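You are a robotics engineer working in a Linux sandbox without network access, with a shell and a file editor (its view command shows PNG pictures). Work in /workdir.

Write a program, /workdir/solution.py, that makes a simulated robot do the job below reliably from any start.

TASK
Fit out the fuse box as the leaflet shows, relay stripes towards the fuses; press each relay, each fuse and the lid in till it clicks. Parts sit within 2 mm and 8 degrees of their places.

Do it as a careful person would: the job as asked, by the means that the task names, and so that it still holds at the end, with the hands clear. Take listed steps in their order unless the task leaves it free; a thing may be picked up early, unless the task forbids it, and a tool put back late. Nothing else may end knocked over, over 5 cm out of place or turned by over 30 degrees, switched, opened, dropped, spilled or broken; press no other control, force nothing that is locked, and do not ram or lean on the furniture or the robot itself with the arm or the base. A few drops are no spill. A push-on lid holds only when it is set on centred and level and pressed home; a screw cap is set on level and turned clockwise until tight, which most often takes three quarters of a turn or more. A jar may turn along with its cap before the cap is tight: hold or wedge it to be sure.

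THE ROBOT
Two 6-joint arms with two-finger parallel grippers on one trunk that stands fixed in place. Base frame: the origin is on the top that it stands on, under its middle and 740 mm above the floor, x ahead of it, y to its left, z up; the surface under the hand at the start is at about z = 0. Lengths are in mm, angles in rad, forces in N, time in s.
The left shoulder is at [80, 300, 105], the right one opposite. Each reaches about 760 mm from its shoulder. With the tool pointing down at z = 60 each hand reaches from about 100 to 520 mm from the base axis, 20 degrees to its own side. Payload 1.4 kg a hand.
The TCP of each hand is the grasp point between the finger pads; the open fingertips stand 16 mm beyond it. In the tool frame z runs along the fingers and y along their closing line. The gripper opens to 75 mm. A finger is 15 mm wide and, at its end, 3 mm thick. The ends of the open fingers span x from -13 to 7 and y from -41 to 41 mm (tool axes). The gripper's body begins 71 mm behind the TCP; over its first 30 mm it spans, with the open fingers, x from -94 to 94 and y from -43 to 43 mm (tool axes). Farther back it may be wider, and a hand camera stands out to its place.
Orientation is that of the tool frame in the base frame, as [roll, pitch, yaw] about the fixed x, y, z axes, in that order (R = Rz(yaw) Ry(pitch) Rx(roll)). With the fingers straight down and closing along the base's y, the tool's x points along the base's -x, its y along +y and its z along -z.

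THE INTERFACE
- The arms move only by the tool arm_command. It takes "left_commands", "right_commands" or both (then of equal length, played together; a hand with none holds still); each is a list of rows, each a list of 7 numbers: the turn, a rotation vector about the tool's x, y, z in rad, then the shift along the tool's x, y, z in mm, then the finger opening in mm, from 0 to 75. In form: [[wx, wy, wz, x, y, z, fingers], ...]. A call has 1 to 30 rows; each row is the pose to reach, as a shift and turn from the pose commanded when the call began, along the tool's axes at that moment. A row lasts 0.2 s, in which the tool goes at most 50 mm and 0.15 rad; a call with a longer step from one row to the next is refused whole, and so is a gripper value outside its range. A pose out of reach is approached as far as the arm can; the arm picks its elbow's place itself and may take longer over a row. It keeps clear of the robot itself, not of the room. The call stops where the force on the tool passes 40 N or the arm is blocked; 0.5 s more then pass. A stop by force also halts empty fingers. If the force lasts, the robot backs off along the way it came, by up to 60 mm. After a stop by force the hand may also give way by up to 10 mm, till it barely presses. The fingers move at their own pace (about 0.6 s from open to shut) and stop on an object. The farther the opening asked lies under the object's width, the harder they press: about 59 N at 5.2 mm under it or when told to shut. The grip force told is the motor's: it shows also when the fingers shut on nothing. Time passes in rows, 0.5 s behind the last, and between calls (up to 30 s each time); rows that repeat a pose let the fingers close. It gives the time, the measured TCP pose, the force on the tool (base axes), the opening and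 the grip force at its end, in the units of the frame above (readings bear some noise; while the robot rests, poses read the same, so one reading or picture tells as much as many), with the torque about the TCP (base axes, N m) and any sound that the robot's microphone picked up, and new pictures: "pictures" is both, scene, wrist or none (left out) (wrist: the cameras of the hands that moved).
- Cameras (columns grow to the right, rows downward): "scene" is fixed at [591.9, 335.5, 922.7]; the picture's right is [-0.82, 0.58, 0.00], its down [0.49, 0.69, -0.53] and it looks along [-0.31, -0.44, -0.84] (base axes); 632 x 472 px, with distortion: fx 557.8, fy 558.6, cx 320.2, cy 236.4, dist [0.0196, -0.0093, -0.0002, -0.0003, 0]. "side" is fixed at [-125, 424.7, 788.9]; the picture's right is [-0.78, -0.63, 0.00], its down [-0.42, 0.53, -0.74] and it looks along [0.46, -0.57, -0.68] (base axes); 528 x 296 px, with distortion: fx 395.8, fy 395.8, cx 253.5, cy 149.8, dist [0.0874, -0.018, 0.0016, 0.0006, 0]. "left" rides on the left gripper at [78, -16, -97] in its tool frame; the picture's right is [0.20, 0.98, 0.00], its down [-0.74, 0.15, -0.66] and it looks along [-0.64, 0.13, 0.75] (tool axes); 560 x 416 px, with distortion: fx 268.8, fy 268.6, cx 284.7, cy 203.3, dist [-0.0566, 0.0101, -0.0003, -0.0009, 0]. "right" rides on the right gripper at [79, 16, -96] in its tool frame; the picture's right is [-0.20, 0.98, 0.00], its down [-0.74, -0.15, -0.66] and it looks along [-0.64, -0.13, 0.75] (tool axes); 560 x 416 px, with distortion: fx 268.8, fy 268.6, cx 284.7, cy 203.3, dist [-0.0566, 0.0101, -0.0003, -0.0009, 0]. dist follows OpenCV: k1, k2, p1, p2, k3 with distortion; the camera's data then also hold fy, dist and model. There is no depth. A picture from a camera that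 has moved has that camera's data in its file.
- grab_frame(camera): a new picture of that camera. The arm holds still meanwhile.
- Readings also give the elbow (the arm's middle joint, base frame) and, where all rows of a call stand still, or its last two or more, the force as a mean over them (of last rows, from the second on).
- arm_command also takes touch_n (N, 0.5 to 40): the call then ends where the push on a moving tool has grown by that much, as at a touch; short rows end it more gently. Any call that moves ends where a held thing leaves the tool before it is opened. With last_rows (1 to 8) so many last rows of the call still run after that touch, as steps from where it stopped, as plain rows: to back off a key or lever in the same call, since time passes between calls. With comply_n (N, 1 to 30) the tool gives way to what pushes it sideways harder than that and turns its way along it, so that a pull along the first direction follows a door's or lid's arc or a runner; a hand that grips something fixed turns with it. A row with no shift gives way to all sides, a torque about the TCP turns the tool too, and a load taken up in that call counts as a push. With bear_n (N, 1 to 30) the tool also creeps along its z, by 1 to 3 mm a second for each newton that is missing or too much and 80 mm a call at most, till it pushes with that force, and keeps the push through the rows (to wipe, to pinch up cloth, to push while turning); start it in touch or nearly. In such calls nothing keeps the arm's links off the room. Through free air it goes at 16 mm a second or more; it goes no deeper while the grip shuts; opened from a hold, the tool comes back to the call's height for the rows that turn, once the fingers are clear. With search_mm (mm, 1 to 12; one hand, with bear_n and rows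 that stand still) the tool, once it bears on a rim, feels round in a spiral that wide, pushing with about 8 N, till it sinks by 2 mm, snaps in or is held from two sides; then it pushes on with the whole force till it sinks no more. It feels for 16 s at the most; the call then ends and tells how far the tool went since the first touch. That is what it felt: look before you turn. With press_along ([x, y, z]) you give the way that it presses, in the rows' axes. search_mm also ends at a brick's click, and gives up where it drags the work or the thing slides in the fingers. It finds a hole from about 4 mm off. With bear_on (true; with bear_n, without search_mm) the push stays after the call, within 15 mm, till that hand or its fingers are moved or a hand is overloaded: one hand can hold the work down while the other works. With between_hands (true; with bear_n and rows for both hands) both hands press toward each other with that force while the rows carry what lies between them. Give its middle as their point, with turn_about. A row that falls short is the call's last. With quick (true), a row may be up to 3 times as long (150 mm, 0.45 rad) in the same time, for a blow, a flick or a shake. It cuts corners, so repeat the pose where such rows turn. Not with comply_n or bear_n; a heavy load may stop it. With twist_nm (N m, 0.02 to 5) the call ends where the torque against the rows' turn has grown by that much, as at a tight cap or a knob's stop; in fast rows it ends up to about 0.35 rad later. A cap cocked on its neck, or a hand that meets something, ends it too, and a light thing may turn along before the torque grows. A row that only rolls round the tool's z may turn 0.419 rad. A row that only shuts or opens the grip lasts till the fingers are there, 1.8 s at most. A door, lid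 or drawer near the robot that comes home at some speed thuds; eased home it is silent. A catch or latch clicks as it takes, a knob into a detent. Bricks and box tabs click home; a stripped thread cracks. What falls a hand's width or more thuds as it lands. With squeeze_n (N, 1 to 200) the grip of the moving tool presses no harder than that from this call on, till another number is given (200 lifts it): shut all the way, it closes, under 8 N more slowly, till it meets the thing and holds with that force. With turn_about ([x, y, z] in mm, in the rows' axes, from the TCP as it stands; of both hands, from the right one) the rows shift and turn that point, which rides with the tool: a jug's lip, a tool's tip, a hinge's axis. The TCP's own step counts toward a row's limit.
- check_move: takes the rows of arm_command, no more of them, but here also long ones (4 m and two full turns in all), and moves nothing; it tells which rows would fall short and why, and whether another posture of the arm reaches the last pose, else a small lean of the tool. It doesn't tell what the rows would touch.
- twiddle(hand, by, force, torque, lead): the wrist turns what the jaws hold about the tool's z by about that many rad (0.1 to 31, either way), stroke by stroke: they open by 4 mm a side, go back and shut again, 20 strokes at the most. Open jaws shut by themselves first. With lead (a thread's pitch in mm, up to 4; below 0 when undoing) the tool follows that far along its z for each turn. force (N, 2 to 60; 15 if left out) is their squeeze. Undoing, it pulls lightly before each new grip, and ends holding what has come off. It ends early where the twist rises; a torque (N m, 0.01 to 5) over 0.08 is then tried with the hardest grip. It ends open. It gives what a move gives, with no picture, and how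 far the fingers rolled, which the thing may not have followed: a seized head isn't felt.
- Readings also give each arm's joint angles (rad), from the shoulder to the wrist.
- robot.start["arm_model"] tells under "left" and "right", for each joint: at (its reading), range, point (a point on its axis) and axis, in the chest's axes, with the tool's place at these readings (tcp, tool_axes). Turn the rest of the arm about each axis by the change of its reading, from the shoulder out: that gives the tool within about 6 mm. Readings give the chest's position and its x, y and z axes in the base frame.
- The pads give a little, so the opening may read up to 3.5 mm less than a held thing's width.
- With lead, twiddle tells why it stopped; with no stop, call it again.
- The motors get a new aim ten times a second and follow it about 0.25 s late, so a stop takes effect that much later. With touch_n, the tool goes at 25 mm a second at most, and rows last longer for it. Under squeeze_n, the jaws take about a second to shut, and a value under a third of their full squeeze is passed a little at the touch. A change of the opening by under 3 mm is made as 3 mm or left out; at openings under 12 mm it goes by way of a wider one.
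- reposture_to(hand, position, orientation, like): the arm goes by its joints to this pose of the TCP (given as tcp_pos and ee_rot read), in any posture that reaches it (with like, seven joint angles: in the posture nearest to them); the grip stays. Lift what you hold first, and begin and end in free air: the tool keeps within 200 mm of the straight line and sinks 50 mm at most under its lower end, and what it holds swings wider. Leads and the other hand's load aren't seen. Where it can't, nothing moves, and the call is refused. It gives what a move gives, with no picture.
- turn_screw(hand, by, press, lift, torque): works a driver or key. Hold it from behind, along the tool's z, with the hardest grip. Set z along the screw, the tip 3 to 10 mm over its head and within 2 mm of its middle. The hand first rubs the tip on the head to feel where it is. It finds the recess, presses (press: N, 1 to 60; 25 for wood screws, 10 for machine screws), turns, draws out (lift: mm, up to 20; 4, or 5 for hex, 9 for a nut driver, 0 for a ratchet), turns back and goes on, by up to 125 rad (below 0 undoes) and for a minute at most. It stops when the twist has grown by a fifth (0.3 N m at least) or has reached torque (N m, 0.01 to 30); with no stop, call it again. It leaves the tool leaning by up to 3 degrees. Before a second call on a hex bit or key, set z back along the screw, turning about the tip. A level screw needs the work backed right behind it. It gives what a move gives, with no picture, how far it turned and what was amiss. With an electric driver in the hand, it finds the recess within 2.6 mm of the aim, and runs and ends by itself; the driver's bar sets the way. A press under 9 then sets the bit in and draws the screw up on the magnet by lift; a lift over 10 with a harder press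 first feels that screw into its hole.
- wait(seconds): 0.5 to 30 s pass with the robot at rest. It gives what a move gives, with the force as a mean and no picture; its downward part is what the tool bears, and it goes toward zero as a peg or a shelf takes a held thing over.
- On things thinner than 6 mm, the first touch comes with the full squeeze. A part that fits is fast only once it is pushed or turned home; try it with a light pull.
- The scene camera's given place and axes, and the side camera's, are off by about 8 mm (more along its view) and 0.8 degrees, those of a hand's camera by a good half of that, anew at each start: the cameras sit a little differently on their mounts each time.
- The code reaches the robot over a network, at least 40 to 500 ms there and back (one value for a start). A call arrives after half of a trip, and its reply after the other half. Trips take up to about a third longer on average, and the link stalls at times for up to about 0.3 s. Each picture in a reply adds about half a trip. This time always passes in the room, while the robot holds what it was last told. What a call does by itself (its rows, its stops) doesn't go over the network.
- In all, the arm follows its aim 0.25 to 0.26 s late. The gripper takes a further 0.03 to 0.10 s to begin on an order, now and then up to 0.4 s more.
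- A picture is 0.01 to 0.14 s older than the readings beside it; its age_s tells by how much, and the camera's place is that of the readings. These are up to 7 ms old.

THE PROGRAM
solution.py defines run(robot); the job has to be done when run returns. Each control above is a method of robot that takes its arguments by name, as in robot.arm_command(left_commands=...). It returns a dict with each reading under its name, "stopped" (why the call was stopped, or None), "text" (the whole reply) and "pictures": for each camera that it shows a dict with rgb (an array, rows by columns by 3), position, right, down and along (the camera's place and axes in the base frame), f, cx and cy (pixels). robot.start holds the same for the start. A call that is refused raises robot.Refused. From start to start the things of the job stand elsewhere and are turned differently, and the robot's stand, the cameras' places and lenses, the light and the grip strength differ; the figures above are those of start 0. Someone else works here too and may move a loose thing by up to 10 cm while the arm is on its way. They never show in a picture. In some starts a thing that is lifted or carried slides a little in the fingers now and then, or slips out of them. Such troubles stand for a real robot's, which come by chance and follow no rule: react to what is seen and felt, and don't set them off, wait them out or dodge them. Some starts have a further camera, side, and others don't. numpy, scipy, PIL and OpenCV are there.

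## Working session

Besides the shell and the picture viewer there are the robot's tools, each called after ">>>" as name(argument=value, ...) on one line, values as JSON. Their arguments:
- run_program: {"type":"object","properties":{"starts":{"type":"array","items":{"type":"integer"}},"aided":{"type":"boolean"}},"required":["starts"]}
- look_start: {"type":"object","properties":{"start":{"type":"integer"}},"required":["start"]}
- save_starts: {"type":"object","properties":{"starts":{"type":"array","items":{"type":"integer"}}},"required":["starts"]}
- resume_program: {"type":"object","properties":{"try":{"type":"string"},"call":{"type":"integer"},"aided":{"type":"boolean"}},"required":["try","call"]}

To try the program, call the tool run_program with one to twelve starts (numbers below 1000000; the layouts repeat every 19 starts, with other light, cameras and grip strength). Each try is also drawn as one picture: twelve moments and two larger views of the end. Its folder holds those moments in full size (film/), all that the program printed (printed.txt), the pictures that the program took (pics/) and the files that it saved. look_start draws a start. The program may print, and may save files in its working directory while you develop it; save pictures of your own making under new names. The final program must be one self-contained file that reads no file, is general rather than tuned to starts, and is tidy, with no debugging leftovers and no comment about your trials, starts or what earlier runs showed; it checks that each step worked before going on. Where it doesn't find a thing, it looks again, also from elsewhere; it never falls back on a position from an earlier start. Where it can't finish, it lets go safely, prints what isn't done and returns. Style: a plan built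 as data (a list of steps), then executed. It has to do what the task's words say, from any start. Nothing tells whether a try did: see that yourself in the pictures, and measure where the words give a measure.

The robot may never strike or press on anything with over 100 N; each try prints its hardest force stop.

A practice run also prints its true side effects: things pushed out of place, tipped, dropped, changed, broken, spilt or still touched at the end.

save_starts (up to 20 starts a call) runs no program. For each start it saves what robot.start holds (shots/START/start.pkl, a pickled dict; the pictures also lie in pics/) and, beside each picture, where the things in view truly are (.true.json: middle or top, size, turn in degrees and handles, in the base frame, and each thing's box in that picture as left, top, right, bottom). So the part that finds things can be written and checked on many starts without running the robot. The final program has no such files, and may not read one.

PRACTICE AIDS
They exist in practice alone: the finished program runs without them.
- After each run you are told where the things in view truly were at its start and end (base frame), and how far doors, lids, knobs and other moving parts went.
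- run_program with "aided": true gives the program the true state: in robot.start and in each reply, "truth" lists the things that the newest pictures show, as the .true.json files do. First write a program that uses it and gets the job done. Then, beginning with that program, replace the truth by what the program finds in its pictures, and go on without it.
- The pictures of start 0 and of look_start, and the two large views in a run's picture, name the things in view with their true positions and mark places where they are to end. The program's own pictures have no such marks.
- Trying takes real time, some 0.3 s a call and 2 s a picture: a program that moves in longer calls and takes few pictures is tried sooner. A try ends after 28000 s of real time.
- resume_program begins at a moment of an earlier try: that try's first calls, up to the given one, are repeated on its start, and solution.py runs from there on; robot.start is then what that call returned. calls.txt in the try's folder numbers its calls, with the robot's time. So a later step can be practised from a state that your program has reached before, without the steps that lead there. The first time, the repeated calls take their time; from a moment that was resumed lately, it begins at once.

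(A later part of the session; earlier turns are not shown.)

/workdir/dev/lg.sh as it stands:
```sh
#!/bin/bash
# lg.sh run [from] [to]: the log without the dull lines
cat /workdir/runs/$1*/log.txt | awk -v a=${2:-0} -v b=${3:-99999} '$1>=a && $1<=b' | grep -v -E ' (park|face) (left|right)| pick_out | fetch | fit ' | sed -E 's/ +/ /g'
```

>>> run_program(starts=[0,1,3,4], aided=true)

```text
start 0: the program ran to its end; ended at 2108 s after 952 calls; force stops 1, the hardest at 40 N; side effects: none; picture: runs/029_start0/film.png
truly, at the start (base frame, mm): fuse box middle [310.0, -190.0, 25.0], turned -90.0 degrees; red fuse middle [410.0, -51.0, 4.0], turned 2.0 degrees; yellow fuse middle [129.0, -90.0, 4.0], turned -120.0 degrees; green fuse middle [501.0, 72.0, 4.0], turned 76.0 degrees; blue fuse middle [202.0, -164.0, 4.0], turned 39.0 degrees; yellow fuse middle [358.0, 224.0, 4.0], turned -18.0 degrees; orange fuse middle [324.0, 112.0, 24.0], turned 90.0 degrees; green fuse middle [324.0, 67.0, 24.0], turned 90.0 degrees; red fuse middle [466.0, -32.0, 4.0], turned -165.0 degrees; grey relay middle [387.0, 122.0, 28.0], turned 90.0 degrees; white relay middle [387.0, 58.0, 28.0], turned 90.0 degrees; grey relay middle [449.0, -119.0, 14.0], turned -157.0 degrees; teal relay middle [282.0, 202.0, 14.0], turned 19.0 degrees; clear lid middle [309.0, -490.0, 40.0], turned 156.0 degrees; lid board middle [356.0, -443.0, 5.0], turned -90.0 degrees; black plug middle [327.0, 467.0, 8.0], turned 0.0 degrees
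truly, at the end (base frame, mm): fuse box middle [310.0, -190.0, 25.0], turned -90.0 degrees; red fuse middle [283.0, -81.0, 55.0], turned 90.0 degrees; yellow fuse middle [283.0, -205.0, 55.0], turned 90.0 degrees; green fuse middle [501.0, 72.0, 4.0], turned 76.0 degrees; blue fuse middle [283.0, -174.0, 55.0], turned 90.0 degrees; yellow fuse middle [283.0, -112.0, 55.0], turned 90.0 degrees; orange fuse middle [283.0, -237.0, 55.0], turned 90.0 degrees; green fuse middle [283.0, -143.0, 55.0], turned 90.0 degrees; red fuse middle [466.0, -32.0, 4.0], turned -165.0 degrees; grey relay middle [340.0, -221.0, 58.0], turned 90.0 degrees; white relay middle [340.0, -159.0, 58.0], turned 90.0 degrees; grey relay middle [340.0, -97.0, 58.0], turned 90.0 degrees; teal relay middle [340.0, -283.0, 58.0], turned 90.0 degrees; clear lid middle [309.0, -490.0, 40.0], turned 156.0 degrees; fuse and relay board middle [354.0, 90.0, 10.0], turned -90.0 degrees; fuse box leaflet middle [621.0, -191.0, 133.0], turned -91.0 degrees
relay 1, grey: the fingers shut to 36 mm on the grey relay
relay 1, grey: the grey relay is no longer where it was
relay 2, white: no place for the hands to meet
fuse 4, blue: the blue fuse doesn't go in
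fuse 7, green: the green fuse is no longer where it was
fuse 7, green: the green fuse is no longer where it was
fuse 7, green: the green fuse is no longer where it was
GAVE UP at 11 fuse 7, green call 952

start 1: the program ran to its end; ended at 1508 s after 768 calls; force stops 0; side effects: maxi fuse is still touched; picture: runs/029_start1/film.png
truly, at the start (base frame, mm): fuse box middle [356.0, -124.0, 25.0], turned -174.0 degrees; red fuse middle [120.0, 232.0, 4.0], turned 155.0 degrees; yellow fuse middle [407.0, 27.0, 4.0], turned -86.0 degrees; green fuse middle [531.0, 89.0, 4.0], turned 135.0 degrees; yellow fuse middle [187.0, 36.0, 4.0], turned 97.0 degrees; orange fuse middle [324.0, 163.0, 24.0], turned 90.0 degrees; green fuse middle [324.0, 118.0, 24.0], turned 90.0 degrees; red fuse middle [445.0, 295.0, 4.0], turned -106.0 degrees; grey relay middle [387.0, 172.0, 28.0], turned 90.0 degrees; white relay middle [387.0, 108.0, 28.0], turned 90.0 degrees; grey relay middle [517.0, 205.0, 14.0], turned -123.0 degrees; teal relay middle [338.0, 296.0, 14.0], turned -61.0 degrees; clear lid middle [309.0, -408.0, 40.0], turned 153.0 degrees; lid board middle [306.0, -383.0, 5.0], turned -102.0 degrees; fuse and relay board middle [355.0, 140.0, 10.0], turned -90.0 degrees; red plug middle [257.0, 472.0, 8.0], turned 0.0 degrees
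truly, at the end (base frame, mm): fuse box middle [356.0, -124.0, 25.0], turned -174.0 degrees; red fuse middle [120.0, 232.0, 4.0], turned 155.0 degrees; yellow fuse middle [407.0, 27.0, 4.0], turned -86.0 degrees; green fuse middle [531.0, 89.0, 4.0], turned 135.0 degrees; blue fuse middle [214.0, 167.0, 4.0], turned 96.0 degrees; yellow fuse middle [431.0, -89.0, 59.0], turned -174.0 degrees; orange fuse middle [324.0, 163.0, 24.0], turned 90.0 degrees; green fuse middle [324.0, 118.0, 24.0], turned 90.0 degrees; red fuse middle [461.0, -86.0, 55.0], turned -174.0 degrees; grey relay middle [328.0, -157.0, 58.0], turned 5.0 degrees; white relay middle [390.0, -151.0, 58.0], turned 5.0 degrees; grey relay middle [452.0, -144.0, 58.0], turned 7.0 degrees; teal relay middle [267.0, -163.0, 58.0], turned 5.0 degrees; clear lid middle [309.0, -408.0, 40.0], turned 153.0 degrees; fuse box leaflet middle [627.0, -162.0, 133.0], turned -90.0 degrees; fuse and relay board middle [354.0, 140.0, 10.0], turned -90.0 degrees
relay 2, white: the white relay doesn't go in
relay 3, grey: the fingers shut to 36 mm on the grey relay
relay 4, teal: out of reach
fuse 1, red: out of reach
fuse 2, yellow: a move was refused: row 2 steps farther than a row can; nothing moved
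fuse 2, yellow: stopped while lifting: row 3 (row 3: joint 4 at its end (1 is at the shoulder); short by 11.0 mm and 0.0 rad)
fuse 2, yellow: stopped while lifting: row 1 (row 1: joint 4 at its end (1 is at the shoulder); short by 5.0 mm and 0.0 rad)
GAVE UP at 6 fuse 2, yellow call 768

start 3: the program ran to its end; ended at 1459 s after 730 calls; force stops 0; side effects: none; picture: runs/029_start3/film.png
truly, at the start (base frame, mm): fuse box middle [310.0, -40.0, 25.0], turned -90.0 degrees; red fuse middle [165.0, 37.0, 4.0], turned 107.0 degrees; yellow fuse middle [272.0, 366.0, 4.0], turned 89.0 degrees; green fuse middle [462.0, 20.0, 4.0], turned 24.0 degrees; blue fuse middle [170.0, 380.0, 4.0], turned 174.0 degrees; yellow fuse middle [342.0, 396.0, 4.0], turned 48.0 degrees; orange fuse middle [324.0, 262.0, 24.0], turned 90.0 degrees; green fuse middle [324.0, 217.0, 24.0], turned 90.0 degrees; red fuse middle [534.0, 325.0, 4.0], turned -63.0 degrees; grey relay middle [387.0, 272.0, 28.0], turned 90.0 degrees; white relay middle [387.0, 208.0, 28.0], turned 90.0 degrees; grey relay middle [497.0, 203.0, 14.0], turned 96.0 degrees; teal relay middle [498.0, 104.0, 14.0], turned 22.0 degrees; clear lid middle [312.0, -367.0, 40.0], turned 142.0 degrees; fuse and relay board middle [354.0, 240.0, 10.0], turned -90.0 degrees; lid board middle [348.0, -324.0, 5.0], turned -90.0 degrees
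truly, at the end (base frame, mm): fuse box middle [310.0, -40.0, 25.0], turned -90.0 degrees; red fuse middle [282.0, 68.0, 55.0], turned -90.0 degrees; yellow fuse middle [272.0, 366.0, 4.0], turned 89.0 degrees; green fuse middle [191.0, 104.0, 4.0], turned -139.0 degrees; blue fuse middle [170.0, 380.0, 4.0], turned 174.0 degrees; yellow fuse middle [282.0, 37.0, 55.0], turned 90.0 degrees; orange fuse middle [324.0, 262.0, 24.0], turned 90.0 degrees; green fuse middle [324.0, 217.0, 24.0], turned 90.0 degrees; red fuse middle [534.0, 325.0, 4.0], turned -63.0 degrees; grey relay middle [339.0, 53.0, 58.0], turned 90.0 degrees; white relay middle [339.0, -9.0, 58.0], turned 90.0 degrees; grey relay middle [340.0, -71.0, 58.0], turned 89.0 degrees; teal relay middle [340.0, -133.0, 58.0], turned 90.0 degrees; clear lid middle [312.0, -367.0, 40.0], turned 142.0 degrees; fuse and relay board middle [354.0, 240.0, 10.0], turned -90.0 degrees; lid board middle [348.0, -324.0, 5.0], turned -90.0 degrees
fuse 3, green: the green fuse doesn't go in
fuse 3, green: the green fuse doesn't go in
fuse 3, green: the green fuse is no longer where it was
GAVE UP at 7 fuse 3, green call 730

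start 4: the program ran to its end; ended at 697 s after 328 calls; force stops 0; side effects: none; picture: runs/029_start4/film.png
truly, at the start (base frame, mm): fuse box middle [310.0, -90.0, 25.0], turned -90.0 degrees; red fuse middle [585.0, 264.0, 4.0], turned -74.0 degrees; yellow fuse middle [184.0, 18.0, 4.0], turned -116.0 degrees; green fuse middle [101.0, 29.0, 4.0], turned 96.0 degrees; blue fuse middle [371.0, 348.0, 4.0], turned -91.0 degrees; yellow fuse middle [436.0, 6.0, 4.0], turned 47.0 degrees; orange fuse middle [324.0, 213.0, 24.0], turned 90.0 degrees; green fuse middle [324.0, 168.0, 24.0], turned 90.0 degrees; red fuse middle [496.0, 64.0, 4.0], turned -107.0 degrees; grey relay middle [387.0, 222.0, 28.0], turned 90.0 degrees; white relay middle [387.0, 158.0, 28.0], turned 90.0 degrees; grey relay middle [168.0, 291.0, 14.0], turned 156.0 degrees; teal relay middle [272.0, 306.0, 14.0], turned 166.0 degrees; clear lid middle [350.0, -360.0, 40.0], turned 173.0 degrees; lid board middle [362.0, -392.0, 5.0], turned -90.0 degrees; fuse and relay board middle [355.0, 190.0, 10.0], turned -90.0 degrees
truly, at the end (base frame, mm): fuse box middle [310.0, -90.0, 25.0], turned -90.0 degrees; red fuse middle [585.0, 264.0, 4.0], turned -74.0 degrees; yellow fuse middle [184.0, 18.0, 4.0], turned -116.0 degrees; green fuse middle [101.0, 29.0, 4.0], turned 96.0 degrees; blue fuse middle [371.0, 348.0, 4.0], turned -91.0 degrees; yellow fuse middle [436.0, 6.0, 4.0], turned 47.0 degrees; orange fuse middle [324.0, 212.0, 24.0], turned 90.0 degrees; green fuse middle [324.0, 167.0, 24.0], turned 90.0 degrees; red fuse middle [496.0, 64.0, 4.0], turned -107.0 degrees; grey relay middle [340.0, 3.0, 58.0], turned 89.0 degrees; white relay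 middle [340.0, -59.0, 58.0], turned 90.0 degrees; grey relay middle [168.0, 291.0, 14.0], turned 156.0 degrees; teal relay middle [272.0, 306.0, 14.0], turned 166.0 degrees; clear lid middle [350.0, -360.0, 40.0], turned 173.0 degrees; fuse and relay board middle [355.0, 190.0, 10.0], turned -90.0 degrees; lid board middle [362.0, -392.0, 5.0], turned -90.0 degrees
relay 3, grey: the grey relay is no longer where it was
relay 3, grey: the fingers shut to 0 mm on the grey relay
relay 3, grey: the fingers shut to 0 mm on the grey relay
GAVE UP at 3 relay 3, grey call 328
```

```bash
cd /workdir; cat > dev/pecks.py <<'E'
import sys,re,glob
num=lambda s:[float(x) for x in re.findall(r'-?\d+\.?\d*',s)]
for run in sorted(glob.glob('/workdir/runs/%s*'%sys.argv[1])):
    out=[];step=''
    for l in open(run+'/log.txt'):
        if '=== STEP' in l: step=l.split('STEP')[1].split(None,1)[1].strip()
        elif ' insert ' in l: out.append([int(l.split()[0]),step,[],'fail']); state=None
        elif ' peck ' in l: state=2
        elif ' at [' in l and 'deg' in l and out:
            a=num(l.split(' at ')[1])
            if state: state-=1; out[-1][2].append(a[:3]) if state==0 else None
        elif 'felt' in l: out[-1][2][-1]+=num(l.split('felt')[1])[:2]
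        elif 'snap' in l and out: out[-1][3]='ok'
    print(run.split('/')[-1])
    for n,s,p,r in out:
        if len(sys.argv)>2: print(' ',n,s,r,'z0 %.1f'%p[0][2] if p else '',' '.join('(%.1f,%.1f)'%tuple(x[-2:] if len(x)>3 else x[:2]) for x in p[1:]))
    print('  pecks',[len(p)-1 if r=='ok' else 'F' for n,s,p,r in out])
E
python3 dev/pecks.py 029 v
```

```text
029_start0
  186 relay 1, grey ok z0 -1.6 (0.8,-0.3) (-0.6,-0.0)
  262 relay 2, white ok z0 -2.0 (-0.7,-0.8)
  308 relay 3, grey ok z0 -1.9 (-0.5,-0.3)
  369 relay 4, teal ok z0 -2.0 (0.2,-0.7)
  411 fuse 1, red ok z0 -1.0 (-0.2,0.3)
  454 fuse 2, yellow ok z0 -1.5 (0.6,0.4)
  514 fuse 3, green ok z0 -2.6 (-0.2,-0.4)
  580 fuse 4, blue fail z0 0.4 (-0.8,-4.5) (0.0,3.0) (-0.1,-0.3) (-0.2,0.1) (1.5,1.2) (0.1,-0.5) (0.3,-0.5) (0.1,0.8) (-0.4,-0.2) (0.5,0.9) (1.5,-2.4) (-0.3,-1.2) (0.2,-0.4) (-0.3,-0.8) (0.3,-0.3) (-0.6,0.7) (0.5,1.0) (-0.5,0.4) (0.4,0.7) (1.8,0.0) (-1.2,-0.2)
  730 fuse 4, blue ok z0 -1.0 (-0.0,-0.0)
  775 fuse 5, yellow ok z0 -1.3 (-1.0,0.2)
  835 fuse 6, orange ok z0 -1.7 (0.4,-0.3) (1.0,0.5) (0.2,-0.8) (-0.4,-0.4) (-1.3,0.2) (0.1,1.4) (1.7,-1.0) (-0.2,0.3) (0.3,-1.4) (1.0,-0.4) (-0.2,0.3) (0.4,-0.3) (0.2,-0.4) (-1.2,0.1) (0.7,1.2)
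  pecks [2, 1, 1, 1, 1, 1, 1, 'F', 1, 1, 15]
029_start1
  127 relay 1, grey ok z0 -2.2 (0.7,0.1) (0.4,0.5)
  191 relay 2, white fail z0 -0.1 (1.0,0.1) (2.8,3.4) (0.9,-0.1) (0.7,-0.4) (0.2,1.9) (-0.9,1.2) (0.5,-0.8) (0.1,0.1) (0.3,-2.4) (-0.1,-0.5) (-0.3,1.0) (-1.7,0.8)
  305 relay 2, white ok z0 -0.9 (0.3,-0.9)
  464 relay 3, grey ok z0 -1.8 (-0.6,0.0) (1.5,0.3) (0.3,0.3)
  517 relay 4, teal fail  
  557 relay 4, teal ok z0 -0.9 (0.7,-0.8) (0.5,1.6) (-0.6,-0.9)
  610 fuse 1, red fail z0 -0.9 (-1.4,0.6) (1.2,-1.0) (0.5,0.3) (0.9,-0.3) (-0.0,-1.4) (-0.2,0.2) (-0.2,1.1) (-1.3,0.2) (-0.2,0.1) (-0.8,-0.3)
  700 fuse 1, red ok z0 0.5 (-1.0,-0.8)
  743 fuse 2, yellow fail z0 -0.5 (-0.9,-0.3) (0.3,-0.2)
  pecks [2, 'F', 1, 3, 'F', 3, 'F', 1, 'F']
029_start3
  148 relay 1, grey ok z0 -1.4 (-0.2,0.2)
  270 relay 2, white ok z0 -1.4 (-0.1,0.4)
  332 relay 3, grey ok z0 -1.8 (0.8,0.8) (-0.1,0.0)
  398 relay 4, teal ok z0 -1.5 (0.5,0.2)
  442 fuse 1, red ok z0 0.3 (-0.1,-0.7) (-0.1,-1.1) (0.5,0.7)
  496 fuse 2, yellow ok z0 -1.2 (-0.5,-0.1) (-0.1,0.5)
  565 fuse 3, green fail z0 -3.8 (-0.1,0.2) (0.6,-1.5) (-0.7,0.1)
  648 fuse 3, green fail z0 2.4 (-0.5,0.3) (1.9,7.0) (-1.2,-1.0) (-1.2,0.0) (0.1,-0.0) (-0.3,0.9) (1.8,0.8) (1.3,0.1) (-0.6,0.2)
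  pecks [1, 1, 2, 1, 3, 2, 'F', 'F']
029_start4
  140 relay 1, grey ok z0 -2.0 (0.2,-1.1) (-0.4,0.4)
  271 relay 2, white ok z0 -0.6 (0.4,-0.6)
  pecks [2, 1]
```

```bash
cd /workdir; cat dev/ov.py; ls runs/029_start0/o | sed -n 1,400p | awk -F_ '$1>=570 && $1<=600' | tr '\n' ' '; dev/lg.sh 029_start0 545 600 | cut -c1-150 | grep -v "peck right" | head -60
```

```text
"""ov.py run [cols] [pattern]: sheet of a run's overlays"""
import sys,glob,cv2,numpy as np
run=sys.argv[1]; cols=int(sys.argv[2]) if len(sys.argv)>2 else 5; pats=sys.argv[3:] or ['']
fs=sorted({f for p in pats for f in glob.glob(f'/workdir/runs/{run}*/o/*{p}*.jpg')})[:40]
ims=[cv2.imread(f) for f in fs]; h=max(i.shape[0] for i in ims); w=max(i.shape[1] for i in ims)
ims=[np.pad(i,((0,h-i.shape[0]),(0,w-i.shape[1]),(0,0))) for i in ims]
while len(ims)%cols: ims.append(ims[0]*0)
cv2.imwrite('/workdir/v/a.png',np.vstack([np.hstack(ims[i:i+cols]) for i in range(0,len(ims),cols)])); print(len(fs))
0573_offer.jpg 0580_held3.jpg 0582_held3.jpg 0584_held3.jpg 0587_held3.jpg 0592_held3.jpg 0597_held3.jpg  546 1204.9 held blue play 3 moved [-0.2 0.3 -0. -0.5 0.4 0.5] share 0.64 at [ 196.5 -168. 57.5] true blue fuse [ 201. -165. 59.]
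 546 1204.9 lay_down right
 551 1214.2 inspect <blue [153.4 92.5 4.3] z[-0.5 -0.9 0. ] fit1.00>
 556 1225.2 -> <blue [153.4 92.3 4.1] z[-0.5 -0.9 -0. ] fit0.94>
 556 1225.2 -> <blue [153.4 92.3 4.1] z[-0.5 -0.9 -0. ] fit0.94>
 558 1227.1 pick <blue [153.4 92.3 4.1] z[-0.5 -0.9 -0. ] fit0.94> <grip left w29 o43 ready1 s6.3>
 561 1234.1 follow moved [-0.5 -0. -0. -0.2 -1. 2.1] <blue [153.2 90.1 3.9] z[-0.5 -0.9 -0. ] fit0.94> true blue fuse [157. 97. 4.]
 563 1242.8 shut left <blue [153.2 90.1 3.9] z[-0.5 -0.9 -0. ] fit0.94> [ 47.2 -80.7 47.2 158.6 99.6 3.9] 29.00
 566 1246.1 held blue play 3 moved [-0.2 1.3 -0.2 0.5 -0.1 -0.5] share 0.78 at [153. 92.4 57.5] true blue fuse [156. 98. 57.]
 566 1246.1 hand_over [ 0. 0. 0. -15.5 -27. 0. ]
 566 1246.1 offer [ 0. 0. 0. -15.5 -27. 0. ]
 569 1251.8 held blue play 3 moved [-0.1 0.5 0.1 0.3 -0.1 -0.5] share 0.79 at [419.6 -33.4 82.3] true blue fuse [420. -28. 79.]
 573 1257.8 offered moved [-0.1 -0. -0.6 -0.3 -0.6 -1.7] share 0.48 
 573 1257.8 -> ([-119.3 119.3 15.7 -0. -3.6 24.5] [ 45.4 50.5 -85.4 419.2 -22. 76.6])
 574 1263.0 shut right <blue [-2.1 -0.2 15.8] z[-0.9 0. 0.5] fit1.00> [ 45.4 50.5 -85.4 419.2 -22. 76.6] 8.60
 580 1272.3 held blue play 3 moved [-0.1 7.3 -0. -1.7 -0.1 -0.1] share 0.61 at [420.6 -32.1 81.9] true blue fuse [420. -28. 79.]
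 580 1272.3 insert right [ 0. 0. 0. -15.5 -27. 0. ]
 580 1272.3 hover right [ 0. 0. 0. -15.5 -27. 0. ]
 582 1276.7 held blue play 3 moved [ 0.3 0. -0. 0.2 -0.2 0.3] share 0.61 at [ 282.6 -172.2 119.8] true blue fuse [ 283. -174. 114.]
 583 1281.2 at [-0. -1.3 7.5] deg [-0.1 0.1 -0. ] F [-0.2 -0.4 0.4]
 584 1281.2 held blue play 3 moved [ 0.3 -0.2 0. -0.3 -0.1 0.3] share 0.69 at [ 282.1 -173.2 80.6] true blue fuse [ 282. -174. 75.]
 584 1281.2 -> [ -0. -0. -90.1 283.5 -173.6 62.1]
 585 1283.4 at [5.1 3. 3.7] deg [ 0.1 0.2 -0.9] F [0. 0.2 0.9]
 586 1288.3 at [2.8 1.5 0.4] deg [ 0.1 -0. -0. ] F [ 1.8 -0.3 4.2]
 587 1288.3 held blue play 3 moved [ 0.2 -0.1 0. -0.1 -0. 0.5] share 0.74 at [ 285.2 -176.4 73.1] true blue fuse [ 285. -178. 69.]
 587 1288.3 felt [3.2 2.3 0. ] mouth moved [-0.3 -0.6 0. ]
 588 1290.4 at [ 2.2 -0.3 1.4] deg [-0.3 -0.1 -0.5] F [-0.4 0.7 -0.1]
 589 1295.3 at [ 0.5 -1.4 0. ] deg [0.1 0.3 0.1] F [-2.9 -1.3 2.3]
 590 1297.6 at [ 0.5 -2.5 -0.8] deg [-0.2 -0.1 -0.1] F [ 0.6 -2.2 11.1]
 591 1299.9 at [-0.5 -1.7 -1.9] deg [ 0.1 0.1 -0.2] F [2.3 1.4 1.8]
 592 1299.9 held blue play 3 moved [ 0.2 -0.3 0.1 -0.1 -0.2 0.3] share 0.93 at [ 281.5 -173.1 71. ] true blue fuse [ 281. -174. 67.]
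 592 1299.9 felt [-0.8 -4.5 0. ] mouth moved [ 0.6 3.1 -2.1]
 593 1302.1 at [ 0.9 -2. 1. ] deg [-0.8 0.7 -0.5] F [-1.5 0.3 -0.6]
 594 1306.9 at [0. 1.3 1.3] deg [0.5 0.4 0. ] F [0.4 0.4 5.5]
 595 1309.3 at [0.1 0.4 0.8] deg [-0.2 0. -0.2] F [-0.8 -1.1 8.5]
 596 1311.6 at [-0.1 0.9 1.4] deg [ 0.1 0. -0. ] F [-0.2 -1.5 3. ]
 597 1311.6 held blue play 3 moved [ 0.2 -0.3 0.2 -0.1 -0. 0.6] share 0.93 at [ 287.3 -173.8 72. ] true blue fuse [ 286. -174. 68.]
 597 1311.6 felt [ 0. 3. -0.] mouth moved [-0. -1.7 0.9]
 598 1313.7 at [2.8 1.1 0.7] deg [-0.2 0. -0.6] F [-0.6 1.5 -0.2]
 599 1318.6 at [-0.5 0.3 -0.4] deg [ 0.1 0.3 -0.1] F [ 0.2 -0.3 4.7]
 600 1320.8 at [-0.5 -0.5 -1.1] deg [0. 0.1 0.1] F [0.5 0.8 9.5]
```

```bash
cd /workdir; python3 dev/ov.py 029_start0 4 0573 0580 0584 0587 0592 0597 0602 0607; cp v/a.png v/b.png; python3 dev/ov.py 029_start3 4 055 056 057 064 065;  dev/lg.sh 029_start3 548 600 | cut -c1-150 | grep -v "peck right" | head -50
```

```text
8
17
 550 1094.2 held green play 3 moved [-0.2 1.9 0.1 -0.1 -0. 0. ] share 0.67 at [172.4 29. 56.6] true green fuse [179. 33. 57.]
 550 1094.2 hand_over [ 0. 0. 0. -46.5 -27. 0. ]
 550 1094.2 offer [ 0. 0. 0. -46.5 -27. 0. ]
 554 1100.3 held green play 3 moved [-0.7 6.4 0.5 -0.3 -0.2 0.7] share 0.77 at [406. 213.8 67.5] true green fuse [406. 218. 64.]
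 558 1106.6 offered moved [ 0.2 0.3 -0.4 0.2 1.3 2.2] share 0.36 
 558 1106.6 -> ([-119.3 119.3 15.7 -0. -3.6 24.5] [ 36.5 25.4 -81.7 407. 220.9 59. ])
 559 1111.2 shut right <green [ 5.3 -0.1 15.3] z[ 0.9 0. -0.3] fit1.00> [ 36.5 25.4 -81.7 407. 220.9 59. ] 8.60
 565 1118.7 held green play 3 moved [-0.1 -0.2 0. -0.5 0. -0. ] share 0.25 at [406.6 213.6 67.5] true green fuse [406. 218. 63.]
 565 1118.7 held green play 9 moved [-0. -0. -0.1 -2.2 -0.5 9. ] share 0.48 at [411.4 218.5 61.3] true green fuse [406. 218. 63.]
 565 1118.7 insert right [ 0. 0. 0. -46.5 -27. 0. ]
 565 1118.7 hover right [ 0. 0. 0. -46.5 -27. 0. ]
 567 1122.5 held green play 3 moved [-0.2 -0.1 0.1 0.9 0.2 0.8] share 0.40 at [282.3 5.4 119.2] true green fuse [276. 6. 123.]
 567 1122.5 held green play 9 moved [-0.2 -0.1 0.1 0.9 0.2 0.8] share 0.40 at [282.3 5.4 119.2] true green fuse [276. 6. 123.]
 568 1126.9 at [ 0.5 -0.3 7.7] deg [-0.2 -0.1 0.1] F [ 0.8 0.7 -0.6]
 569 1126.9 held green play 3 moved [-0.1 -0.4 0.1 -0.8 -0.3 -0.8] share 0.55 at [282.5 6.6 81. ] true green fuse [276. 8. 83.]
 569 1126.9 -> [ 0.2 -0.1 -90. 282.1 6.6 62.1]
 570 1128.6 at [5.3 6.4 3.4] deg [ 0.2 -0.2 -0.5] F [-4.4 -5.4 -2.8]
 571 1133.3 at [ 1.6 2.6 -3.8] deg [0. 0.1 0.3] F [2.7 4. 1.5]
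 572 1133.3 held green play 3 moved [-0.1 -0.1 0. 0.1 -0.1 0. ] share 0.60 at [284.7 4.9 69.3] true green fuse [277. 7. 71.]
 572 1133.3 felt [ 0.3 -2.5 -0. ] mouth moved [ 1.3 5.2 -3.8]
 573 1134.9 at [2.7 3.3 4.8] deg [ 0.1 0.2 -0.7] F [-1.8 -0.6 -0.6]
 574 1139.6 at [-0.1 0.2 -3.8] deg [0.1 0. 0.1] F [1.3 0.5 1.6]
 575 1141.7 at [ 0.4 -0.2 -4.9] deg [-0.3 -0.2 0.2] F [-0.7 -0.2 7.7]
 576 1143.8 at [ 0.6 -1.3 -5.6] deg [-0.3 0. 0.2] F [ 0. 0.1 13.1]
 577 1145.8 at [ 1. -2.2 -6.7] deg [-0.3 -0.1 0.1] F [ 1.3 -0.5 18.8]
 578 1147.9 at [ 2.4 -3.8 -8.5] deg [-0.6 -0.3 0.2] F [-0.8 -1.7 22. ]
 579 1150.0 at [ 3.4 -5.1 -12.5] deg [-0.6 -0.3 0.1] F [ 1.2 0.4 26.4]
 580 1152.1 at [ 3.3 -6. -13.6] deg [-0.4 -0.1 0.1] F [ 0.7 -1.2 31.8]
 581 1154.2 at [-0.2 -1.4 -4.6] deg [1.4 1.2 0.2] F [0.9 1. 6.2]
 582 1155.8 at [ 6.7 -6.7 28.6] deg [-0.2 -1. 0.2] F [-1.2 -2.3 0.1]
 583 1156.9 at [ 5.6 -7.9 44.8] deg [-0.2 -0.9 0.2] F [-0.6 -2.1 -1.6]
 583 1156.9 hover right [ 0. 0. 0. -46.5 -27. 0. ]
 584 1158.0 at [-0.1 -3.8 51.6] deg [ 0.1 -0.1 0.1] F [-1.1 -1.7 -1.9]
 585 1158.0 held green play 3 moved [ 0. -0.1 -0. -0.1 -0.1 -0. ] share 0.46 at [283.4 5.1 121. ] true green fuse [276. 7. 123.]
 585 1158.0 held green play 9 moved [ 0. -0.1 -0. -0.1 -0.1 -0. ] share 0.46 at [283.4 5.1 121. ] true green fuse [276. 7. 123.]
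 586 1162.4 at [ 0.1 -0.1 7.2] deg [-0.1 -0.1 0.2] F [ 0.1 0.5 -0.1]
 587 1162.4 held green play 3 moved [-0.3 -0.2 0.1 0.1 0.1 -0.1] share 0.52 at [282.3 6.3 80.4] true green fuse [276. 7. 82.]
 587 1162.4 held green play 9 moved [-0.3 -0.2 0.1 0.1 0.1 -0.1] share 0.52 at [282.3 6.3 80.4] true green fuse [276. 7. 82.]
 587 1162.4 -> [ 0.3 -0.1 -89.9 282.2 6.6 61.9]
 588 1164.2 at [4.4 6. 3.1] deg [ 0. 0.1 -0.5] F [0. 1.7 0. ]
 589 1168.9 at [ 1.6 2.9 -3.2] deg [0.2 0.1 0.1] F [0.2 0.8 0.3]
 590 1168.9 held green play 3 moved [ 0.1 0. 0. 0.1 -0.1 0.1] share 0.61 at [285. 4.9 69.6] true green fuse [278. 7. 71.]
 590 1168.9 felt [ 0.6 -1.5 0. ] mouth moved [ 1.2 4.3 -3.3]
 591 1170.5 at [2.4 3.7 4. ] deg [ 0.2 0.2 -0.5] F [-1.2 -1.2 -0.7]
 592 1175.2 at [-0.7 0.1 -3.6] deg [0. 0.2 0. ] F [0.2 0.3 0.8]
 593 1177.3 at [-0.4 -0.9 -4.9] deg [-0.4 -0.1 0.3] F [ 0.5 -0.1 8.3]
 594 1179.4 at [-0.3 -1.8 -5.9] deg [-0.4 0. 0.3] F [ 0.9 1. 14.5]
 595 1181.5 at [-0.2 -2.5 -6.7] deg [-0.4 -0.2 0.1] F [-0.5 -1.3 18.6]
 596 1183.6 at [ 1.8 -3.5 -8.9] deg [-0.5 -0.6 0.1] F [-0.3 -0.6 23.3]
 597 1185.7 at [ 2.4 -4.6 -12.8] deg [-0.5 -0.3 0. ] F [ 0.5 0.3 26.7]
```

View /workdir/v/b.png

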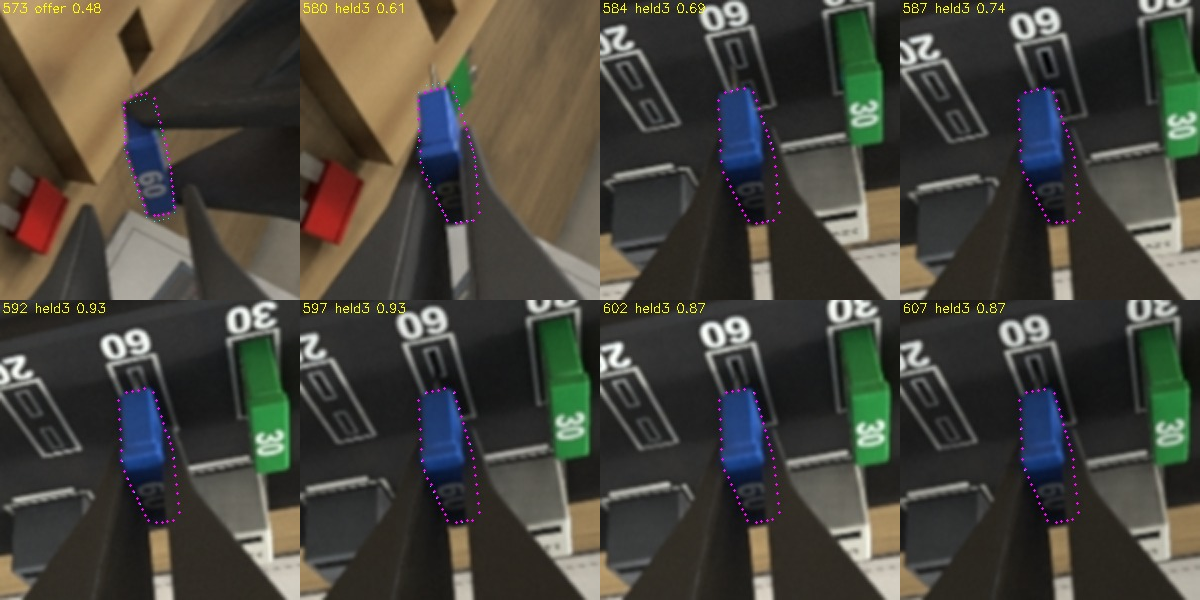

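View /workdir/v/a.png

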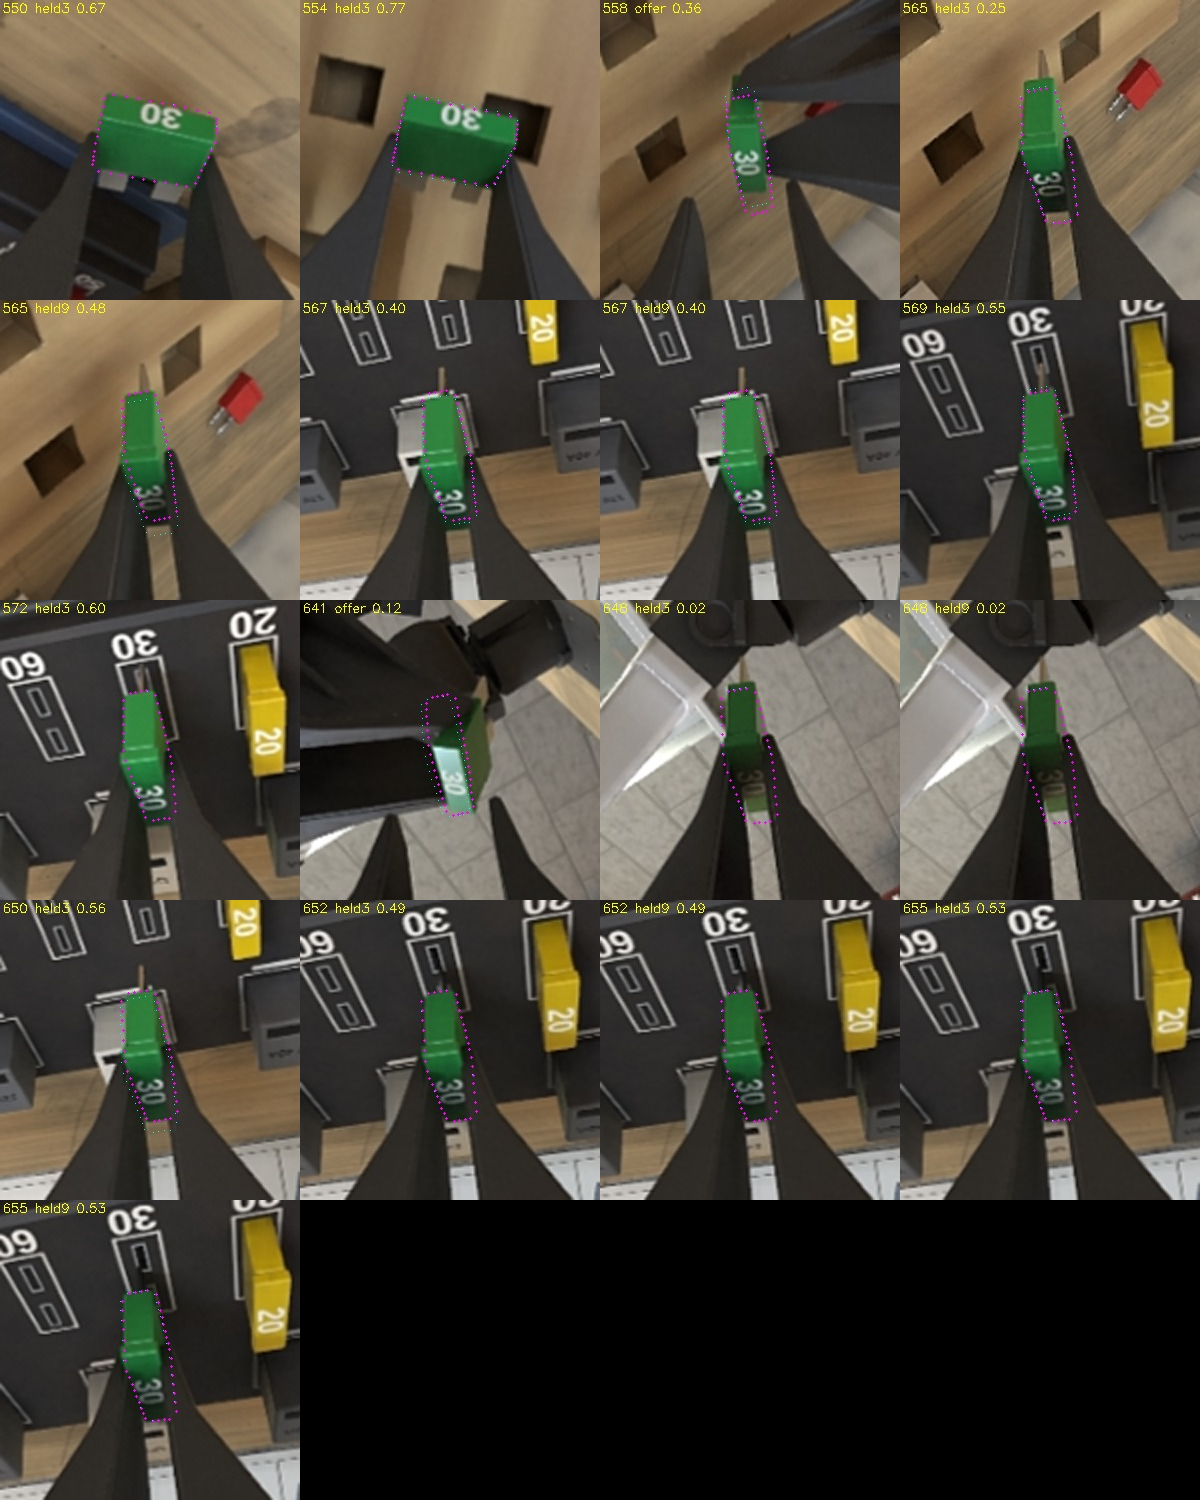

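```bash
cd /workdir; python3 - <<'E'
import glob,cv2,numpy as np
def sheet(fs,cols,out='v/a.png'):
    ims=[cv2.imread(f) for f in fs]
    while len(ims)%cols: ims.append(ims[0]*0)
    cv2.imwrite(out,np.vstack([np.hstack(ims[i:i+cols]) for i in range(0,len(ims),cols)]))
def rng(run,a,b): return [f for f in sorted(glob.glob(f'runs/{run}/o/*')) if a<=int(f.split('/')[-1][:4])<=b]
sheet(rng('029_start3',620,641)[-5:]+rng('029_start1',165,215)[:10],5)
E
dev/lg.sh 029_start1 165 235 | cut -c1-150 | grep -v "peck right" | grep -E "held|offer|felt|TROUB|shut"; dev/lg.sh 029_start3 620 648 | cut -c1-150 | grep -E "held|offer|felt|TROUB|shut|follow"
```

```text
 174 344.5 shut left <white [264.1 289.7 13. ] z[-0.5 0.9 0. ] fit0.70> [-46.3 -81.1 -46.3 270.7 278.6 13. ] 28.00
 177 347.4 held white play 3 moved [ 0.1 0.2 0.1 -0.1 0.1 0.3] share 0.76 at [263.1 289.7 67.8] true white relay [266. 285. 69.]
 177 347.4 offer [ 0. 0. 0. -31. 30. 0.]
 180 353.4 held white play 3 moved [ 0.2 -0.1 0.2 -0.1 -0.1 0. ] share 0.82 at [294.2 -7.9 84.6] true white relay [300. -5. 83.]
 184 361.0 offered moved [ 0.2 -1.5 -0.8 -0.2 1.9 -2.8] share 0.84 [0.84, -0.86, -1.07, -0.84]
 185 365.4 shut right <white [6.2 0.1 7.8] z[ 1. 0. -0.] fit1.00> [ 75. -9.9 -114.9 308.6 -4.7 78.2] 28.00
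 191 372.5 held white play 3 moved [-0.1 7.5 -1.2 -3. -0.2 -0.9] share 0.71 at [295.2 -6.9 84. ] true white relay [299. -5. 83.]
 193 376.5 held white play 3 moved [-0.2 -0.2 0.2 -0.4 0.2 0.4] share 0.41 at [ 388.6 -151.3 121.2] true white relay [ 389. -152. 117.]
 193 376.5 held white play 9 moved [-0.2 -0.2 0.2 -0.4 0.2 0.4] share 0.41 at [ 388.6 -151.3 121.2] true white relay [ 389. -152. 117.]
 195 380.8 held white play 3 moved [ 0.4 -1.2 0.1 -0.8 0.5 -0.1] share 0.53 at [ 388.5 -151.2 81.2] true white relay [ 390. -153. 76.]
 195 380.8 held white play 9 moved [ 0.4 -1.2 0.1 -0.8 0.5 -0.1] share 0.53 at [ 388.5 -151.2 81.2] true white relay [ 390. -153. 76.]
 198 387.1 held white play 3 moved [ 0. -1. 0.4 1. -0.2 0.4] share 0.44 at [ 387.2 -153.8 73.5] true white relay [ 388. -154. 69.]
 198 387.1 held white play 9 moved [ 0. -1. 0.4 1. -0.2 0.4] share 0.44 at [ 387.2 -153.8 73.5] true white relay [ 388. -154. 69.]
 198 387.1 felt [ 3. 2.7 -0. ] mouth moved [-0.5 0.1 -0.7]
 211 411.5 held white play 3 moved [ 0.1 -0.7 0. 0.5 0. -0.2] share 0.50 at [ 389. -152.5 122.5] true white relay [ 390. -155. 118.]
 211 411.5 held white play 9 moved [ 0.1 -0.7 0. 0.5 0. -0.2] share 0.50 at [ 389. -152.5 122.5] true white relay [ 390. -155. 118.]
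 213 415.6 held white play 3 moved [ 0.3 -1. -0.1 -0.9 0.2 -0.5] share 0.47 at [ 388.6 -148.5 82.1] true white relay [ 390. -151. 77.]
 213 415.6 held white play 9 moved [ 0.3 -1. -0.1 -0.9 0.2 -0.5] share 0.47 at [ 388.6 -148.5 82.1] true white relay [ 390. -151. 77.]
 216 421.9 held white play 3 moved [-0.1 -0.1 0.1 1.3 -0.3 0.5] share 0.50 at [ 387.3 -153.2 73.3] true white relay [ 388. -154. 69.]
 216 421.9 held white play 9 moved [-0.1 -0.1 0.1 1.3 -0.3 0.5] share 0.50 at [ 387.3 -153.2 73.3] true white relay [ 388. -154. 69.]
 216 421.9 felt [2.8 3.4 0. ] mouth moved [-0.1 -0.6 -1. ]
 221 432.2 held white play 3 moved [-0.1 -0.1 0.1 0.1 0. -0.1] share 0.52 at [ 388.3 -149.3 73. ] true white relay [ 389. -150. 69.]
 221 432.2 held white play 9 moved [-0.1 -0.1 0.1 0.1 0. -0.1] share 0.52 at [ 388.3 -149.3 73. ] true white relay [ 389. -150. 69.]
 221 432.2 felt [ 0.9 -0.1 -0. ] mouth moved [ 0.4 -0.2 -0.3]
 226 442.6 held white play 3 moved [-0.3 0. 0.2 0. 0. -0. ] share 0.61 at [ 389.1 -149.6 73.3] true white relay [ 390. -150. 69.]
 226 442.6 felt [ 0.7 -0.4 -0. ] mouth moved [-0.4 0.7 0.3]
 231 452.8 held white play 3 moved [-0.5 -0. 0.3 1.3 0.6 -1.2] share 0.57 at [ 389.8 -152.8 73.6] true white relay [ 391. -151. 69.]
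 231 452.8 felt [0.2 1.9 0. ] mouth moved [0.1 0.9 0.3]
 620 1233.1 held green play 3 moved [-0. 0.2 -0. 0.4 0.1 0.4] share 0.29 at [189.8 -35.2 56.3] true green fuse [194. -29. 56.]
 620 1233.1 held green play 9 moved [-0. 17.7 -0.1 -1.5 0.2 -1.5] share 0.58 at [189.2 -36.5 56.9] true green fuse [194. -29. 56.]
 629 1253.2 follow moved [-0. 0. 0. -0. 0.4 3.8] <green [176.7 26.5 4. ] z[-0.5 -0.9 -0. ] fit0.87> true green fuse [181. 34. 4.]
 631 1261.2 shut left <green [176.7 26.5 4. ] z[-0.5 -0.9 -0. ] fit0.87> [ 48.2 -80.3 48.2 181.8 36.3 4. ] 29.00
 634 1264.6 held green play 3 moved [-0.1 9.3 -0. -4. 0.2 1.5] share 0.74 at [173.8 23.8 57.8] true green fuse [179. 36. 58.]
 634 1264.6 offer [ 0. 0. 0. -46.5 -27. 0. ]
 637 1269.3 held green play 3 moved [-0.1 0.2 0. 0.4 0.2 -0.1] share 0.29 at [173.5 30. 117.3] true green fuse [173. 40. 110.]
 637 1269.3 held green play 9 moved [-0. 11.5 0. -0.6 -0. -4.1] share 0.62 at [174. 32.7 118.2] true green fuse [173. 40. 110.]
 641 1276.8 offered moved [-0.1 -0.3 -0.4 -1.3 -0. -0.4] share 0.12 
 642 1281.4 shut right <green [-6.2 0.2 15.8] z[-0.7 0. 0.7] fit1.00> [ 57.3 -50.8 59.8 175.1 43.2 114.8] 8.60
 648 1289.7 held green play 3 moved [ 0. 0. 0.1 -0.2 0.1 0.1] share 0.02 at [172.8 31.4 114.2] true green fuse [174. 43. 112.]
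 648 1289.7 held green play 9 moved [ 0. 0. 0.1 -0.2 0.1 0.1] share 0.02 at [172.8 31.4 114.2] true green fuse [174. 43. 112.]
```

View /workdir/v/a.png

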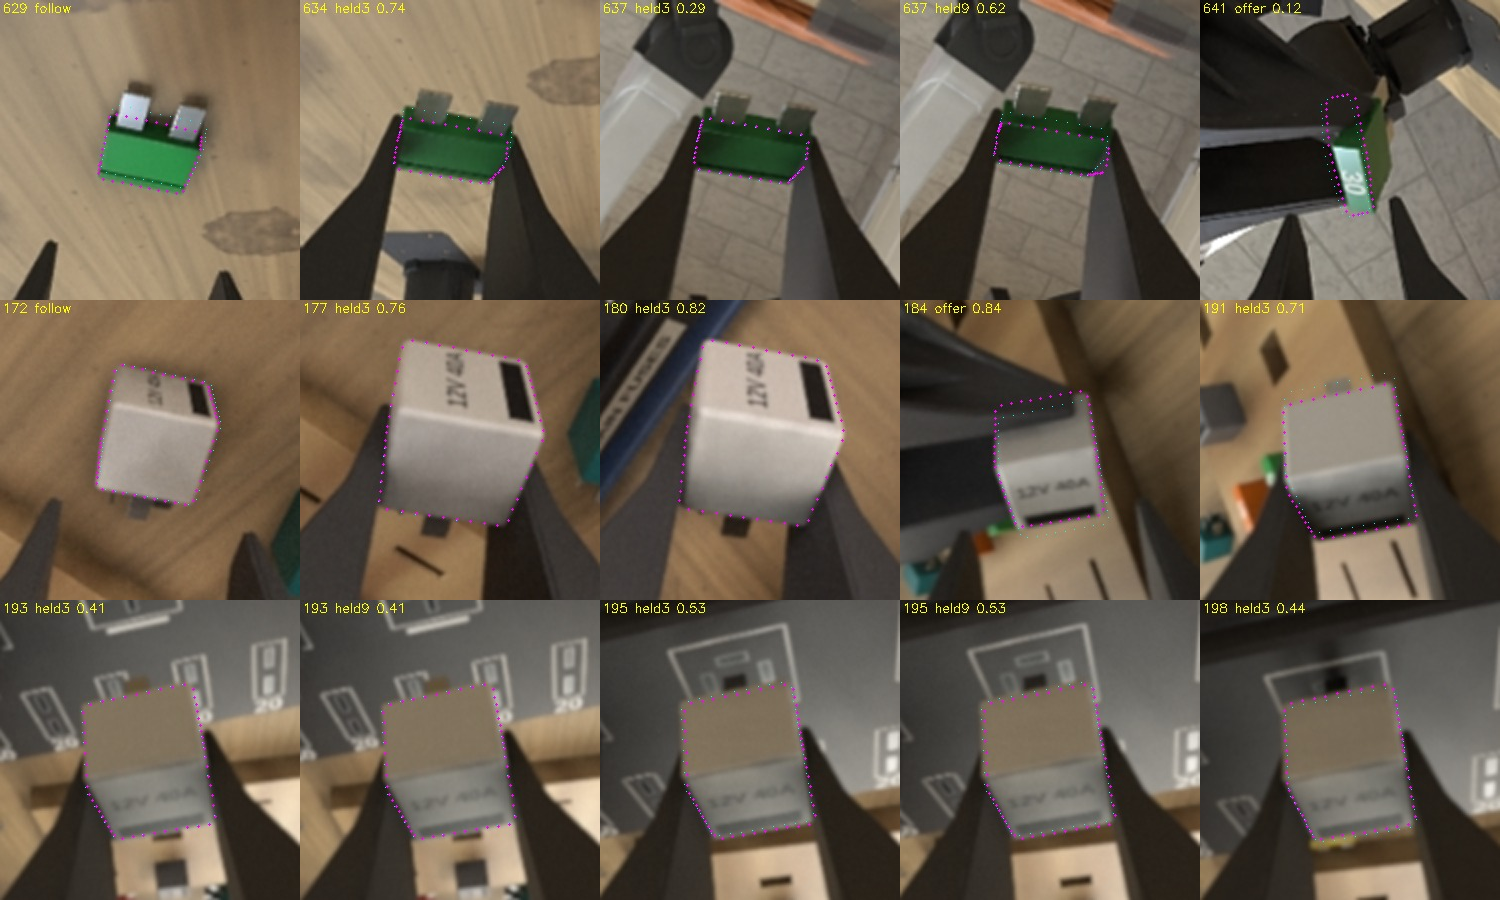

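```bash
cd /workdir; cat > dev/sh.py <<'E'
import glob,cv2,numpy as np,sys
def sheet(fs,cols,out='/workdir/v/a.png'):
    ims=[cv2.imread(f) if isinstance(f,str) else f for f in fs]
    while len(ims)%cols: ims.append(ims[0]*0)
    cv2.imwrite(out,np.vstack([np.hstack(ims[i:i+cols]) for i in range(0,len(ims),cols)]))
def rng(run,a,b,pat=''): return [f for f in sorted(glob.glob(f'/workdir/runs/{run}/o/*{pat}*')) if a<=int(f.split('/')[-1][:4])<=b]
if __name__=='__main__':
    fs=[]
    for a in sys.argv[2:]:
        r,x,y,*p=a.split(':'); fs+=rng(r,int(x),int(y),*p)
    sheet(fs,int(sys.argv[1])); print(len(fs))
E
for s in 0 1 3 4; do grep -B6 -E "TROUBLE.*(no longer|shut to)" runs/029_start$s/log.txt | grep -E "follow|TROUBLE" | sed -E 's/ +/ /g' | cut -c1-170; echo; done
```

```text
 113 265.7 follow moved [-0.2 -0. 0. 1. -0.5 -1.5] <grey [243.9 285.4 15.4] z[0.9 0.5 0. ] fit0.49> true grey relay [246. 281. 14.]
 117 277.2 TROUBLE the fingers shut to 36 mm on the grey relay
 147 337.0 follow moved [-0. 0. 0. -0. 0. 0.] <grey [154.2 88.9 13.7] z[0. 1. 0.] fit0.62> true grey relay [201. 153. 14.]
 147 337.0 TROUBLE the grey relay is no longer where it was
 942 2079.5 follow moved [ 0.4 0. -0. -1. -0.9 -0.9] <green [499. 64.8 3. ] z[-0.2 -1. 0. ] fit0.86> true green fuse [501. 72. 4.]
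 944 2083.9 follow moved [-0. 0. -0. 0. 0. 0.] <green [499. 64.8 3. ] z[-0.2 -1. 0. ] fit0.86> true green fuse [501. 72. 4.]
 944 2083.9 TROUBLE the green fuse is no longer where it was
 948 2094.9 follow moved [-0. 0. -0. 0. 0. 0.] <green [499. 65.9 3.9] z[-0.3 -1. 0. ] fit0.82> true green fuse [501. 72. 4.]
 948 2094.9 TROUBLE the green fuse is no longer where it was
 952 2106.8 follow moved [ 0. 0. -0. 0. -0. 0.] <green [498.8 64.9 4.1] z[-0.3 -1. 0. ] fit0.84> true green fuse [501. 72. 4.]
 952 2106.8 TROUBLE the green fuse is no longer where it was

 424 837.2 follow moved [-1.1 0. -0. 0.4 -0.5 -1.8] <grey [244.5 283.7 15.1] z[0.9 0.5 0. ] fit0.67> true grey relay [247. 282. 14.]
 428 847.3 TROUBLE the fingers shut to 36 mm on the grey relay

 730 1458.4 follow moved [-0. 0. -0. 0. 0. 0.] <green [185. 100.2 4.1] z[-0.8 -0.7 -0. ] fit0.91> true green fuse [191. 104. 4.]
 730 1458.4 TROUBLE the green fuse is no longer where it was

 304 644.1 follow moved [ 0. -0. 0. -0. 0. 0.] <grey [253.5 46. 63.5] z[-1. 0. 0.] fit0.52> true grey relay [340. 3. 58.]
 304 644.1 TROUBLE the grey relay is no longer where it was
 308 651.5 follow moved [-0.5 -0. -0. -0.2 -6.8 -2.3] <grey [257.6 25.6 63.6] z[-1. 0. -0.] fit0.46> true grey relay [340. 3. 58.]
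 312 662.9 TROUBLE the fingers shut to 0 mm on the grey relay
 324 685.2 follow moved [ 0.8 0. 0. 0.1 -1.3 2. ] <grey [264.7 30.4 65. ] z[-0. 1. 0.] fit0.55> true grey relay [340. 3. 58.]
 328 696.6 TROUBLE the fingers shut to 0 mm on the grey relay
```

```bash
cd /workdir; python3 dev/sh.py 5 029_start0:113:113 029_start0:147:147 029_start0:942:952 029_start1:424:424 029_start3:730:730 029_start4:304:324
```

```text
11
```

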